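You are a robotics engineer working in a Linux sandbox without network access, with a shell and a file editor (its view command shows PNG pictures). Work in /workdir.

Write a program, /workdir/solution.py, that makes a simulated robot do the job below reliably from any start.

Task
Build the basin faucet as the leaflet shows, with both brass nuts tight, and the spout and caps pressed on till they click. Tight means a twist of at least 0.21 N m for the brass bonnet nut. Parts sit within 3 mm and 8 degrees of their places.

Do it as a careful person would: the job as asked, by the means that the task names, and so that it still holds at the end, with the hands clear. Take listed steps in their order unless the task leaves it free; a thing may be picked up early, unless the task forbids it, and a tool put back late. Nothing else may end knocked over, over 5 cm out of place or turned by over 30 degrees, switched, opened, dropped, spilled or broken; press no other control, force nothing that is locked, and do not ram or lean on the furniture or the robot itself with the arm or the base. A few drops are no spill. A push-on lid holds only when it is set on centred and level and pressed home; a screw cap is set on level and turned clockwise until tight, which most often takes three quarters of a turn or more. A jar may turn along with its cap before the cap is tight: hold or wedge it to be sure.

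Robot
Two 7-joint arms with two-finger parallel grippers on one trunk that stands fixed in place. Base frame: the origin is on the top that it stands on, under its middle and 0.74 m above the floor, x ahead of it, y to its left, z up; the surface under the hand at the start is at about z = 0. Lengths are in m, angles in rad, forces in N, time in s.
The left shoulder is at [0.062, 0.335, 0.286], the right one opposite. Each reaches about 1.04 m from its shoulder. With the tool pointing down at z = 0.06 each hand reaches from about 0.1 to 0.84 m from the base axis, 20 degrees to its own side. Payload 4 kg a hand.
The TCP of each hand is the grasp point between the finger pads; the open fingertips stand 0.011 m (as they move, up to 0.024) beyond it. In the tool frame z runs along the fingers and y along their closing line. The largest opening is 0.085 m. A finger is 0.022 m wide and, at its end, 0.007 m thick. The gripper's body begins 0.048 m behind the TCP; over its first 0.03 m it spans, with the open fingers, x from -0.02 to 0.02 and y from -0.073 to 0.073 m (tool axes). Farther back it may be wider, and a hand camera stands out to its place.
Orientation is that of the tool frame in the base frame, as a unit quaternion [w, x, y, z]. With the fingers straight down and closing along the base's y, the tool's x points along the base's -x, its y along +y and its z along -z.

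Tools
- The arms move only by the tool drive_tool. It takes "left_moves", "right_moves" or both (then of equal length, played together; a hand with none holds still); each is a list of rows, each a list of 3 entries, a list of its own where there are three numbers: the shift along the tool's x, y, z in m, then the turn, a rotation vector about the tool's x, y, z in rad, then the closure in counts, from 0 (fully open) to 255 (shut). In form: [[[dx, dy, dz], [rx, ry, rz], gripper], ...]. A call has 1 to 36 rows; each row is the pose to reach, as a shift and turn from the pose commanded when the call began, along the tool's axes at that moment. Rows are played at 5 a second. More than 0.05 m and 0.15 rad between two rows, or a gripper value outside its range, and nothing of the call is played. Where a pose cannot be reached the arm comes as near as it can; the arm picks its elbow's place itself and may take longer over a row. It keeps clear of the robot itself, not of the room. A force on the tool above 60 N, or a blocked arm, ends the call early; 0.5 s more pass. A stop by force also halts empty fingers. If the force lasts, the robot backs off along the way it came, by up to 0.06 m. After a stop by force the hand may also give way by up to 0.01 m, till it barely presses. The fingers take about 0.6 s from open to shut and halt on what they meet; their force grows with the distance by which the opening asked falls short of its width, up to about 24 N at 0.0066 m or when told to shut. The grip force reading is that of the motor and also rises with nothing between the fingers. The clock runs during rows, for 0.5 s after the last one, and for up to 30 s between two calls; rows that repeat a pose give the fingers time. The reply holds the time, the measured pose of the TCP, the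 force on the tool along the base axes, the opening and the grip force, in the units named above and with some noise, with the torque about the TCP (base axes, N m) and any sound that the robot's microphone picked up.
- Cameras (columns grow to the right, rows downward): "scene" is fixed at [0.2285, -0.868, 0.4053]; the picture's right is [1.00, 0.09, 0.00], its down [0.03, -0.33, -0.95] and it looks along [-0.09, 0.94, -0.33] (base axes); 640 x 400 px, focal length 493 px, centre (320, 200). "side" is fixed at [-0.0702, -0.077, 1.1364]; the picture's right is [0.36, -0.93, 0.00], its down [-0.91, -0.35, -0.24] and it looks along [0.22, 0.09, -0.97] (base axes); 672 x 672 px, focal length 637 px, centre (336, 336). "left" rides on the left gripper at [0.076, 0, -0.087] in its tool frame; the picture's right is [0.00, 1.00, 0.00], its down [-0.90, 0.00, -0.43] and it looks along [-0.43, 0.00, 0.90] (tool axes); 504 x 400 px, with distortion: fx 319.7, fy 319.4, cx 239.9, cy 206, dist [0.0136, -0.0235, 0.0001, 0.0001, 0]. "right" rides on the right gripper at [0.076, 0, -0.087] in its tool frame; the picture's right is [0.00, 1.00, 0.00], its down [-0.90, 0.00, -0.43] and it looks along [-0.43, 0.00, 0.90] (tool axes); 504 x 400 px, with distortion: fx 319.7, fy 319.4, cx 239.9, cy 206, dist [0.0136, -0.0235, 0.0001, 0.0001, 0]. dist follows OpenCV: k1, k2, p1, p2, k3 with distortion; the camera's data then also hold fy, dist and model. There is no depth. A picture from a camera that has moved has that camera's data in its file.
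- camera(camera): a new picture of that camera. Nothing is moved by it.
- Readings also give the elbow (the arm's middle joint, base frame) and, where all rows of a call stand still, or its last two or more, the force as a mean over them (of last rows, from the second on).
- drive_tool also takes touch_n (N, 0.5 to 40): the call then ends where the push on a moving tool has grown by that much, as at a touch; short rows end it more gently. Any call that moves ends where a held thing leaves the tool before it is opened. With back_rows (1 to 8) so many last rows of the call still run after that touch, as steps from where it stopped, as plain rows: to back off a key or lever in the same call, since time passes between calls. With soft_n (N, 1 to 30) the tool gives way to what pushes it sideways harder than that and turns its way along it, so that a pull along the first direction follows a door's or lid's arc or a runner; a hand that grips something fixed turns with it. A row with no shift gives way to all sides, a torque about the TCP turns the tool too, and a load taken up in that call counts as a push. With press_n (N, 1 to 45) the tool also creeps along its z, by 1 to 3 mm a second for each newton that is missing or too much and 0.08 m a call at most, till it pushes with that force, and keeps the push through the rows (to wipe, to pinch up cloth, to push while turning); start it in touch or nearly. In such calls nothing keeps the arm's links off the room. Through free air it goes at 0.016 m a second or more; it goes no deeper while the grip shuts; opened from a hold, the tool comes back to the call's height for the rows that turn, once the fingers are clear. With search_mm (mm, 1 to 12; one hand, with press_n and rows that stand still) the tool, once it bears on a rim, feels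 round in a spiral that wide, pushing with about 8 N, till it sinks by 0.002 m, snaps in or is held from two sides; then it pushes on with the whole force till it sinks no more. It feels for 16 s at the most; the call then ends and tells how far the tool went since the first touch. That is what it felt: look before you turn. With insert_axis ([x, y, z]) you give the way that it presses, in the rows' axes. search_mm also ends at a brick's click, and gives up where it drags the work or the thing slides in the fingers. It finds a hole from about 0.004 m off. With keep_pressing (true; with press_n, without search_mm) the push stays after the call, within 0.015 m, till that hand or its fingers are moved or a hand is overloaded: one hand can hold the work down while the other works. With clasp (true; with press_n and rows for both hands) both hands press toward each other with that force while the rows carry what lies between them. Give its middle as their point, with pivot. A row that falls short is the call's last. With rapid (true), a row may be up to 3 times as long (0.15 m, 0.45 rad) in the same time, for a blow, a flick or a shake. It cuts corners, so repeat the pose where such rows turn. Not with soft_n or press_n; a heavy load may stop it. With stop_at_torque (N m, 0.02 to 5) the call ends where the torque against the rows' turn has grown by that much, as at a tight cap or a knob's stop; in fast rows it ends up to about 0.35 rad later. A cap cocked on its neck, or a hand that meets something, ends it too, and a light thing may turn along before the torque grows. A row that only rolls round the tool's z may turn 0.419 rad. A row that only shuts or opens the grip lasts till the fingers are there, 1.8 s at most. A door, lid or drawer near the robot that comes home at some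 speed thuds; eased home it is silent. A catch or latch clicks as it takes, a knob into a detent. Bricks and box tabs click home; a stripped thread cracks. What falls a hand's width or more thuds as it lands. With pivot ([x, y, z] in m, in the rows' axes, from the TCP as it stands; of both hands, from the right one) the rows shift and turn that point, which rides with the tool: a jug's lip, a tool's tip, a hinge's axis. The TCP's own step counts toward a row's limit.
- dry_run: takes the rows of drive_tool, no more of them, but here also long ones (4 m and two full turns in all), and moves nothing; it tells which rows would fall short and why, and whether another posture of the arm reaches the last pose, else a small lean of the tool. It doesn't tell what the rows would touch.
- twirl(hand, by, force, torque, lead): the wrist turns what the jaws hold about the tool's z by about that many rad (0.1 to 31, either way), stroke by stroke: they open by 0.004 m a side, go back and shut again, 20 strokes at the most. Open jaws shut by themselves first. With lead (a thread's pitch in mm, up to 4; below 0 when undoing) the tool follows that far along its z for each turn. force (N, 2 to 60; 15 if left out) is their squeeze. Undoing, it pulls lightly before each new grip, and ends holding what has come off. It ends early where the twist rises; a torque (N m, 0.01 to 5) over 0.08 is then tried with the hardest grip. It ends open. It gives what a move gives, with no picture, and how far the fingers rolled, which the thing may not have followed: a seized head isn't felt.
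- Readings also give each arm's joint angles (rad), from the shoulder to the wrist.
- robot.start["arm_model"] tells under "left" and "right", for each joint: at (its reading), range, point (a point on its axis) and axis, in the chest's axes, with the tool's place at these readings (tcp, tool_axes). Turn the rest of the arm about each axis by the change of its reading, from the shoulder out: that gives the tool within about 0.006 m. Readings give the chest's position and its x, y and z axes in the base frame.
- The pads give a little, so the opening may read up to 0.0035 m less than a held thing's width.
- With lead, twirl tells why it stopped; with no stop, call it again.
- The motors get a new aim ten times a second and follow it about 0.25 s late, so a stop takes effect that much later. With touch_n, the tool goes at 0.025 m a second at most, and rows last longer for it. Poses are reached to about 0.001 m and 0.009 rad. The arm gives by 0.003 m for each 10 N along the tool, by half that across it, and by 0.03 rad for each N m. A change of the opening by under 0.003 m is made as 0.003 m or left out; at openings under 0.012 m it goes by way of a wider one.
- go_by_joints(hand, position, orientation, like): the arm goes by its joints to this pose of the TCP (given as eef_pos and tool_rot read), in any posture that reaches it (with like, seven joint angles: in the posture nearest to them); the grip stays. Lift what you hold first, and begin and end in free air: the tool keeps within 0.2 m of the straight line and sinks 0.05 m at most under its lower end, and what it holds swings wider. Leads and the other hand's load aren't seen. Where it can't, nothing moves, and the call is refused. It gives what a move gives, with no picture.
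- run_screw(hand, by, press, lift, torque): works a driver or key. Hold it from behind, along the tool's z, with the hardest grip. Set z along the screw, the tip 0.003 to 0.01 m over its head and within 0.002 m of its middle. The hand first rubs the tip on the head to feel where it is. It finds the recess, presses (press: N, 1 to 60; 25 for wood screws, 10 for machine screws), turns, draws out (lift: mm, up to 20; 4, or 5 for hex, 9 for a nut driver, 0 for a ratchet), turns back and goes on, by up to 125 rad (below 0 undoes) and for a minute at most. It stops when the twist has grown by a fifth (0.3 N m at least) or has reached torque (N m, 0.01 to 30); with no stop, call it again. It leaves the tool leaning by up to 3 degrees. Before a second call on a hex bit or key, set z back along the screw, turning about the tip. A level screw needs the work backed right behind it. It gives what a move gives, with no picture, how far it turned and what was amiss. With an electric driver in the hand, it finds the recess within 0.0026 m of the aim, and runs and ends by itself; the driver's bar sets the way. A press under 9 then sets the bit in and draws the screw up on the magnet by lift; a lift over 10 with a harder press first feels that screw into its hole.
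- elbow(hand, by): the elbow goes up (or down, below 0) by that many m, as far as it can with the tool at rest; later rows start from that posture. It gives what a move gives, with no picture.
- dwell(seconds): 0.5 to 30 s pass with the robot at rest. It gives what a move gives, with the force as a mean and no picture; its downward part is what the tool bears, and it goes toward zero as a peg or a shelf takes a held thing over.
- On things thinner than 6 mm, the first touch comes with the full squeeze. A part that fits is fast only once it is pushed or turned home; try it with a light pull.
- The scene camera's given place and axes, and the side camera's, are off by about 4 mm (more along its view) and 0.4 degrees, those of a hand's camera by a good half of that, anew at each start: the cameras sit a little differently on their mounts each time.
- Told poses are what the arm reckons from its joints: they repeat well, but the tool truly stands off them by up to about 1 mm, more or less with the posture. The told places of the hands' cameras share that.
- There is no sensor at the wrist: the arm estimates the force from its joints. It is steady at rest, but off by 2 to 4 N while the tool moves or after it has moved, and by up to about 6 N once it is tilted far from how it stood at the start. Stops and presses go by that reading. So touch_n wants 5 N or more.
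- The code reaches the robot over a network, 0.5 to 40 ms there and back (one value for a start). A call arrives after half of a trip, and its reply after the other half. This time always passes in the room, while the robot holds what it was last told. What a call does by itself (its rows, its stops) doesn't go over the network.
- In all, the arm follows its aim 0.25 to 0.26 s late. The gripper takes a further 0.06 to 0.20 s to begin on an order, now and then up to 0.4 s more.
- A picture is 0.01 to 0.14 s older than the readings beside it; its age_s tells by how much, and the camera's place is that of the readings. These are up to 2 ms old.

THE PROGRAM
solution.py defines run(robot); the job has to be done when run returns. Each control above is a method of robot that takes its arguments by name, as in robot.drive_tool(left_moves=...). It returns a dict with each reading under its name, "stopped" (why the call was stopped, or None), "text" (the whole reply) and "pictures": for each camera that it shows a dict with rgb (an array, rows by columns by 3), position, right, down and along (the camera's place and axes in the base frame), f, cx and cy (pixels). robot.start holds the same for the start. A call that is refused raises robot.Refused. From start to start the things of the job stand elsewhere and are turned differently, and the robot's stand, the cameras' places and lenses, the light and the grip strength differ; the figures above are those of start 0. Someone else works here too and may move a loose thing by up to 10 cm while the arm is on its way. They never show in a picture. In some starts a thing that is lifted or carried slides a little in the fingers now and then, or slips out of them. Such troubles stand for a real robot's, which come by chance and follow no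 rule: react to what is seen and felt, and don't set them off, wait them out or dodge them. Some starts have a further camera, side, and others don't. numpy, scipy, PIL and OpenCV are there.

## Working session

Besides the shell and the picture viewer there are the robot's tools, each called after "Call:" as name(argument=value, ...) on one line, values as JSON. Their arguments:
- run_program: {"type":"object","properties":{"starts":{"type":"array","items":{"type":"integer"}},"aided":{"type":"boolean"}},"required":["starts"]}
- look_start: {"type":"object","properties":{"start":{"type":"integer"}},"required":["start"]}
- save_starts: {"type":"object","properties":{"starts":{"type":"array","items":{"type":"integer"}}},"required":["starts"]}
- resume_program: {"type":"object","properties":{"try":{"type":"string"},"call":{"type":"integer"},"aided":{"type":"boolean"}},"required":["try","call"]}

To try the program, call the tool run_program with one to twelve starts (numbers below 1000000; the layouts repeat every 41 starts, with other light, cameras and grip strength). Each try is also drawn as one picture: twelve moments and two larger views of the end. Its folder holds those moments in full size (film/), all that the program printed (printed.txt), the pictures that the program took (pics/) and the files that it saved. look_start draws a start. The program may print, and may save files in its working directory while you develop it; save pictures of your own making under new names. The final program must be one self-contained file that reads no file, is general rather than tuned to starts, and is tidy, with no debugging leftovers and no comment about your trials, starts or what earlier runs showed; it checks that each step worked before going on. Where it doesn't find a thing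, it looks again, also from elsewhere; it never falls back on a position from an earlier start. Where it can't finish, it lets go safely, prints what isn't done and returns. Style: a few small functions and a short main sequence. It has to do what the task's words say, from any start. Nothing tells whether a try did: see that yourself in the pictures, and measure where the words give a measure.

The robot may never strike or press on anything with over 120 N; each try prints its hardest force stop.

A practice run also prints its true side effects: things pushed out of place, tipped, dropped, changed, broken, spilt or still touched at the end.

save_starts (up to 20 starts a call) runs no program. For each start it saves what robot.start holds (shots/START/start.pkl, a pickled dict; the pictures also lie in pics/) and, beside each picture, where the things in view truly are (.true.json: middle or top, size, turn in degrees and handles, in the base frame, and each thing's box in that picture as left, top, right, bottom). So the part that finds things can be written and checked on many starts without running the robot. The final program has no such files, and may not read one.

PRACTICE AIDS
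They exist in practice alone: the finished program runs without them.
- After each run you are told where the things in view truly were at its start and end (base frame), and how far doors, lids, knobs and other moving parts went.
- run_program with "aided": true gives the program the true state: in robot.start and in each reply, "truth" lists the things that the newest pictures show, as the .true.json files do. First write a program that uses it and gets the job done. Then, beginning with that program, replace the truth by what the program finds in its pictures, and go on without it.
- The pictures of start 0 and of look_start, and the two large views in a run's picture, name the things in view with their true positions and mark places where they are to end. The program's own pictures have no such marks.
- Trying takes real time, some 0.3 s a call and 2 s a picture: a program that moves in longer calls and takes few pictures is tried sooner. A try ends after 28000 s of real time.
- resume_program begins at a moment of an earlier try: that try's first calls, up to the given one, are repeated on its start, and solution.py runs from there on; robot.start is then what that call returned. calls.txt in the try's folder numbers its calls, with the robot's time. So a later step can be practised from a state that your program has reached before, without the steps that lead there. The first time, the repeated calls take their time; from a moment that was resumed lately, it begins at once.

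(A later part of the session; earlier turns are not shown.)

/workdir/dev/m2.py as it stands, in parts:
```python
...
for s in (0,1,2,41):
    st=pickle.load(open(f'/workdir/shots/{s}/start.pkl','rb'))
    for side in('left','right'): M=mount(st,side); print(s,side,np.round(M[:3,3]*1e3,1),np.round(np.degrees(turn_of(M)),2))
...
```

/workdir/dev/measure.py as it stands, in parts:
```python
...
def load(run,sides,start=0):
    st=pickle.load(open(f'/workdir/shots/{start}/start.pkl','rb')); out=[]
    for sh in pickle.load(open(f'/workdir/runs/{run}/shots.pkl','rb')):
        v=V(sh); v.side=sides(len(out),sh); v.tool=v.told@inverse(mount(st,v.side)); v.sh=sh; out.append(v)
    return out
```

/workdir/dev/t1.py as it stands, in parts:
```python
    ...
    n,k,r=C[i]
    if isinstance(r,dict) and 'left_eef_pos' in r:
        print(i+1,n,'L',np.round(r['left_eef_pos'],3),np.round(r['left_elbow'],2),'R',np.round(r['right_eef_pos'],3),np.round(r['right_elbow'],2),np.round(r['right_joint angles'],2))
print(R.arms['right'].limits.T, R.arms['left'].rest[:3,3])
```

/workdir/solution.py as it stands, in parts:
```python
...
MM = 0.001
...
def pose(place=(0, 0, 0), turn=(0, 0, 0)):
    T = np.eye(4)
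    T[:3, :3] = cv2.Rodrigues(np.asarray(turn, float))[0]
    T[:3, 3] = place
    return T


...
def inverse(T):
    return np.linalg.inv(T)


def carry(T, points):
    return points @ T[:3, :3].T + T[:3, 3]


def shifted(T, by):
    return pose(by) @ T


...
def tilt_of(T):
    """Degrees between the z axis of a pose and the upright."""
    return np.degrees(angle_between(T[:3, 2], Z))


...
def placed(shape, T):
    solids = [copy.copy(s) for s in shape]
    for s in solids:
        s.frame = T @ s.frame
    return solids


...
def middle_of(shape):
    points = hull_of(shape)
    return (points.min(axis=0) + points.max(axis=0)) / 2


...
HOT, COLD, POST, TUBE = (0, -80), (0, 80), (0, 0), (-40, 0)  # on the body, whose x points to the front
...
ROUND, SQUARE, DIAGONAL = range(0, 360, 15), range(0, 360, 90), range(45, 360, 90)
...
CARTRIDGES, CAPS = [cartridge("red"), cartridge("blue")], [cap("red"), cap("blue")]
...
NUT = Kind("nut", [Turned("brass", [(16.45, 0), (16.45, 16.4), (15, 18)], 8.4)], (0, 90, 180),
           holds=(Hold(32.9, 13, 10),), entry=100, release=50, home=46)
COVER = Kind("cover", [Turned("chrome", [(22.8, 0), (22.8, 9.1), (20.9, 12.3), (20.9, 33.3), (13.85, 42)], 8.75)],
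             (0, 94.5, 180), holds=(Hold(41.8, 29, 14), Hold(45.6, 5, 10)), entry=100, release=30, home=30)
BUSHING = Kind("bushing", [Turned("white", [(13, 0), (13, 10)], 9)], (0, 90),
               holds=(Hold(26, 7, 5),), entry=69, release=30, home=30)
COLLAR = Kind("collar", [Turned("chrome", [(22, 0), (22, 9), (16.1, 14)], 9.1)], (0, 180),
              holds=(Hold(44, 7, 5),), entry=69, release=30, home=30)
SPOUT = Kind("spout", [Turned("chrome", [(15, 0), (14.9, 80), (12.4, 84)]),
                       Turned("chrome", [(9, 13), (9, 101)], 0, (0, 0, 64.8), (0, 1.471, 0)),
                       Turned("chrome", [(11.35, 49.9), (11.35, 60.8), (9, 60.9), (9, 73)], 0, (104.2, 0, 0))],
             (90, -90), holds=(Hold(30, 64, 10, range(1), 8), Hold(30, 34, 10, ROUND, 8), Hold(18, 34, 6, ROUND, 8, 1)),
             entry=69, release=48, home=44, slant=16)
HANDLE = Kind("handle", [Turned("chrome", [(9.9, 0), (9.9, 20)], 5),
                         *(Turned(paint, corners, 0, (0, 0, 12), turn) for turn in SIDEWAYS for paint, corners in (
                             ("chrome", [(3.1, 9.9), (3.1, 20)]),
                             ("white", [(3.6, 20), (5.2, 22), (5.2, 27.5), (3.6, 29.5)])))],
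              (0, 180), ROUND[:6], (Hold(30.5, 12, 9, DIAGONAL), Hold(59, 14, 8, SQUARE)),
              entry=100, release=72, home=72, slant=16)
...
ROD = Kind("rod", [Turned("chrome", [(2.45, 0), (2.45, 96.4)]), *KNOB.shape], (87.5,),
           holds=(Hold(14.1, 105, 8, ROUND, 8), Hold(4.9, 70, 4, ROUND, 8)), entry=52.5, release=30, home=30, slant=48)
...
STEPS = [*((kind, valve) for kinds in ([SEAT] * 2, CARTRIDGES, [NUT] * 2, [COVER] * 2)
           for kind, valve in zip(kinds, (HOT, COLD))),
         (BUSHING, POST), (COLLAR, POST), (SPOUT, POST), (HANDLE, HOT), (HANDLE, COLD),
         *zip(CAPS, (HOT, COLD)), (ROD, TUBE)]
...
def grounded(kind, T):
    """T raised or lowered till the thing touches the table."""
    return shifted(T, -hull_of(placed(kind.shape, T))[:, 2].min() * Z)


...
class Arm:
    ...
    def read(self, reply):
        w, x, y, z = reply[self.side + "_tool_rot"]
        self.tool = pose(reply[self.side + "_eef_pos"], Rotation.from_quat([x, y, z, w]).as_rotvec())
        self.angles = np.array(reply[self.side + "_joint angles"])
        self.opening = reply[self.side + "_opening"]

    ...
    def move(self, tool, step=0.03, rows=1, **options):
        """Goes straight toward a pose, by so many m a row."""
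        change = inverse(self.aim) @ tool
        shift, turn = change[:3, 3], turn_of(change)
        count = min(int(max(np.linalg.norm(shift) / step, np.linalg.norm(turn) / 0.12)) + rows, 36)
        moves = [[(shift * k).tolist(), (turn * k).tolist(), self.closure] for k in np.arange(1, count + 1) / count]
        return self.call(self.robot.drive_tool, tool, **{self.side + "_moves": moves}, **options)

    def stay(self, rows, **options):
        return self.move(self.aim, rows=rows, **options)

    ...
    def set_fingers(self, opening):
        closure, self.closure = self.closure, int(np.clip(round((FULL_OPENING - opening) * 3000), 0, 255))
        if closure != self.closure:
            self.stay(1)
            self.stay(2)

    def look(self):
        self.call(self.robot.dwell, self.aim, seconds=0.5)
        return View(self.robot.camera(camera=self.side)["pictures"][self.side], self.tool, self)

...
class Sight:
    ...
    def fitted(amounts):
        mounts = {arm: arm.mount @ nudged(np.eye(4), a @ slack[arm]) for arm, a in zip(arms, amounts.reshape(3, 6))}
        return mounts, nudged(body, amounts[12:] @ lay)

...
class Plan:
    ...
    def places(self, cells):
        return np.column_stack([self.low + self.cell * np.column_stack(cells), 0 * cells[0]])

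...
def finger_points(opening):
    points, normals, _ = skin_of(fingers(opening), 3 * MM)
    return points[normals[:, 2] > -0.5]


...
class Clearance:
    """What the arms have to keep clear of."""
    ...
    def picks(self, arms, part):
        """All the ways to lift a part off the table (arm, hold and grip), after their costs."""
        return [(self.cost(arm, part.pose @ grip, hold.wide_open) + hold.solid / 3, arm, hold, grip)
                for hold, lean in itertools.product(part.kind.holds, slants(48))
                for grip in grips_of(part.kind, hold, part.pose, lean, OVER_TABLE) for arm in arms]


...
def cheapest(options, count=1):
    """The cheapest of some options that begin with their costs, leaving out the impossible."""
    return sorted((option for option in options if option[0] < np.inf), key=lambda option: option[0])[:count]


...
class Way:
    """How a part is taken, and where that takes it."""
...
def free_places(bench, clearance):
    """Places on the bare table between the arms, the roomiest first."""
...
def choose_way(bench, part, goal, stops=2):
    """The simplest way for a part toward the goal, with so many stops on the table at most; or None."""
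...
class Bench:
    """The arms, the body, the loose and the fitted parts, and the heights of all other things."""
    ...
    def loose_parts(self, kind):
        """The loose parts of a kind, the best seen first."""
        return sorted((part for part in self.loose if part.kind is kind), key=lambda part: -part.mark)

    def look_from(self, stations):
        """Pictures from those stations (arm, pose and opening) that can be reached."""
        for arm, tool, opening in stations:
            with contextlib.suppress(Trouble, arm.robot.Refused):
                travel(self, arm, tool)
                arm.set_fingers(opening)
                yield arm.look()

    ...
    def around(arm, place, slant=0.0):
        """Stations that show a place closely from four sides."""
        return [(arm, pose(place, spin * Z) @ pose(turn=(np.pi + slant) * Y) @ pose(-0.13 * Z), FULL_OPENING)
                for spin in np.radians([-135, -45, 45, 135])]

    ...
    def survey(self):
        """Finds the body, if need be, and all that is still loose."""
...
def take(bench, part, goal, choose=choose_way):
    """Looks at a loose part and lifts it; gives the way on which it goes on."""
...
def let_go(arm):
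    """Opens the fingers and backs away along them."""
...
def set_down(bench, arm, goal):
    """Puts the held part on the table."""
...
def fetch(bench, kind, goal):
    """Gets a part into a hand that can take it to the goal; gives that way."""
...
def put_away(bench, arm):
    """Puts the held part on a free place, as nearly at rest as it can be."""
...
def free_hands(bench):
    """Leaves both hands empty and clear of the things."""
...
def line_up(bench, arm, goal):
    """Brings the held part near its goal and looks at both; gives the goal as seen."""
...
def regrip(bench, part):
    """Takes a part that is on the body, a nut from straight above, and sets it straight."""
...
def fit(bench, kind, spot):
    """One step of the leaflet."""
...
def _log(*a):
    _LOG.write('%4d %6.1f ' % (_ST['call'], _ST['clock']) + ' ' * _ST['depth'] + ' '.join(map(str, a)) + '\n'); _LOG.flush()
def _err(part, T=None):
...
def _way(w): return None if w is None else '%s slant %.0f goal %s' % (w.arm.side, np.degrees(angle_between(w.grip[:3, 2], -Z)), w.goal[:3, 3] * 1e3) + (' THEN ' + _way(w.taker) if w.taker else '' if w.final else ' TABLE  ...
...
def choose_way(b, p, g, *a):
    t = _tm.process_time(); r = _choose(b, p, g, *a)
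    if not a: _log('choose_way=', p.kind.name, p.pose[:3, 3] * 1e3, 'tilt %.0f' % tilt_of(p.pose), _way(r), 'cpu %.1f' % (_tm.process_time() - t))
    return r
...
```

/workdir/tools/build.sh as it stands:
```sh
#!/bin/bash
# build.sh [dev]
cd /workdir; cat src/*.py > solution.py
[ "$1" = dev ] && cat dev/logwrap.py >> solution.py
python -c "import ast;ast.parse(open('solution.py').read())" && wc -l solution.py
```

```bash
cd /workdir; python - <<'E'
import pickle,numpy as np
sig={}
for s in range(13,25):
    d=pickle.load(open(f'shots/{s}/start.pkl','rb')); sig[s]=[round(float(x),4) for x in (*d['right_eef_pos'],*d['left_eef_pos'])]
print(sig)
open('dev/exp1.py','w').write('_SIG=%r\n'%sig+'''
def _tip(bench, part, want):
    def choose(bench, part, goal):
        C = Clearance(bench, part); places = free_places(bench, C); opts = []; kind = part.kind
        for cost, arm, hold, grip in cheapest(C.picks(bench.arms, part), 5000):
            for lean in np.radians((-56, -48, -40, 40, 48, 56)):
                T = pose(turn=(np.pi + lean) * Y) @ inverse(grip)
                opts.append((abs(tilt_of(T) - want) / 10 + cost / 2, arm, hold, grip, T))
        for _, arm, hold, grip, T in cheapest(opts, 300):
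            T = grounded(kind, T); drop = max(0.003 - carry(T @ grip, finger_points(hold.width * MM))[:, 2].min(), 0)
            T = shifted(T, drop * Z - middle_of(placed(kind.shape, T)) * (1, 1, 0))
            for place, yaw in itertools.product(places[:3], np.radians(ROUND[::2])):
                there = pose(place, yaw * Z)
                if C.cost(arm, there @ T @ grip, hold.wide_open) < 3: return Way(arm, hold, grip, there @ T, False)
    way = take(bench, part, None, choose); _log('TIP', _way(way))
    part = set_down(bench, way.arm, way.goal)
    for v in bench.look_from(bench.around(way.arm, middle_of(part.solids))): _log('UNDER v%d' % v.index, _err(part))
    return part
def _recover(bench, kind):
    goal = bench.body @ pose(np.array([*next(s for k, s in STEPS if k is kind), kind.release]) * MM)
    for n in range(2):
        try:
            bench.survey()
            parts = bench.loose_parts(kind); odd = max(parts, key=lambda p: tilt_of(p.pose)) if parts else None
            for p in parts: p.mark = p.mark if p is odd else min(p.mark, odd.mark * .99)
            way = fetch(bench, kind, goal); line_up(bench, way.arm, way.goal); _log('RECOVERED'); put_away(bench, way.arm); return
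        except Trouble as e: _log('EXP trouble', e); free_hands(bench)
def _rodtruth(arm, tag, tube):
    arm.look(); t = [t for t in _ST['truth'] if t['name'] == 'drain lift rod']
    _log('ROD', tag, *((np.subtract(t[0]['centre'], tube) * 1e3, t[0]['tilt']) if t else ()))
def _rod(bench, params):
    global stand_up
    fit(bench, ROD, TUBE); part = bench.fitted[-1]; tube = np.round(part.pose[:3, 3] * (1, 1, 0) / .005) * .005; dice = np.random.default_rng(1)
    arm = regrip(bench, part); home = arm.aim; hold = arm.hold
    for n, ways in enumerate(params):
        a = dice.uniform(0, 7); arm.load = None
        arm.move(home @ pose(0.0075 * np.array([np.cos(a), np.sin(a), 0])), step=0.002, touch_n=6)
        arm.set_fingers(hold.wide_open); arm.move(home, step=0.004); _rodtruth(arm, 'before', tube)
        arm.set_fingers((hold.width - hold.squeeze) * MM); arm.set_fingers((hold.width + 2) * MM)
        for aside in ways: arm.move(home @ pose(aside * MM * Y), step=0.002, touch_n=6)
        arm.set_fingers(hold.wide_open); arm.move(home, step=0.004); arm.stay(5); _rodtruth(arm, 'after %s' % (ways,), tube)
        arm.set_fingers((hold.width - hold.squeeze) * MM)
    let_go(arm)
def _run(robot):
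    me = np.array([*robot.start['right_eef_pos'], *robot.start['left_eef_pos']]); s = min(_SIG, key=lambda s: np.abs(me - _SIG[s]).sum()); _log('EXP', s)
    bench = Bench(robot); bench.survey()
    for kind, spot in dict.fromkeys((k, (0, 0) if k in (BUSHING, COLLAR, SPOUT) else TUBE if k is ROD else HOT) for k, _ in STEPS):
        for p in bench.loose_parts(kind): choose_way(bench, p, bench.body @ pose(np.array([*spot, kind.release]) * MM))
    P = [(), (-8, 2), (-8, 3), (-8, 4.5), (-8, 6)] * 4
    plan = {13: [], 14: [], 15: [(COVER, 90)], 16: [(COVER, 90, 180)], 17: [(COLLAR, 180)], 18: [(COLLAR, 180)], 19: [(HANDLE, 180)], 20: [(HANDLE, 180)],
            21: [(CAPS[0], 90, 180)], 22: [(CAPS[1], 90)], 23: [(ROD, 90), (BUSHING, 90)], 24: [(NUT, 90, 180)]}[s]
    if s == 14: _recover(bench, CARTRIDGES[1])
    for kind, *tilts in plan:
        try:
            part = bench.loose_parts(kind)[0]
            for want in tilts: part = _tip(bench, part, want)
        except Trouble as e: _log('EXP trouble', e); free_hands(bench)
        _recover(bench, kind)
    if s in (13, 14, 22): _rod(bench, P[:10] if s != 13 else P)
''')
E
tools/build.sh dev; cat dev/exp1.py >> solution.py; python -c "import ast;ast.parse(open('solution.py').read())"
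```

```text
{13: [0.3637, -0.0966, 0.3646, 0.43, 0.333, 0.3672], 14: [0.4553, -0.0642, 0.2673, 0.432, 0.3298, 0.3616], 15: [0.4557, -0.6289, 0.2765, 0.5429, -0.015, 0.3103], 16: [0.4654, -0.5394, 0.3074, 0.4589, -0.019, 0.3748], 17: [0.3761, 0.0115, 0.282, 0.4051, 0.6267, 0.3073], 18: [0.4217, -0.1831, 0.3208, 0.4315, 0.1576, 0.3094], 19: [0.4689, -0.5115, 0.3147, 0.456, -0.06, 0.3639], 20: [0.3733, 0.0449, 0.3006, 0.4085, 0.4757, 0.315], 21: [0.4308, -0.3311, 0.3165, 0.3627, 0.1015, 0.3666], 22: [0.4269, -0.1702, 0.3495, 0.4077, 0.2126, 0.2828], 23: [0.472, -0.2705, 0.3366, 0.4211, 0.1852, 0.3187], 24: [0.4458, -0.3109, 0.3036, 0.4509, 0.0902, 0.2681]}
1692 solution.py
```

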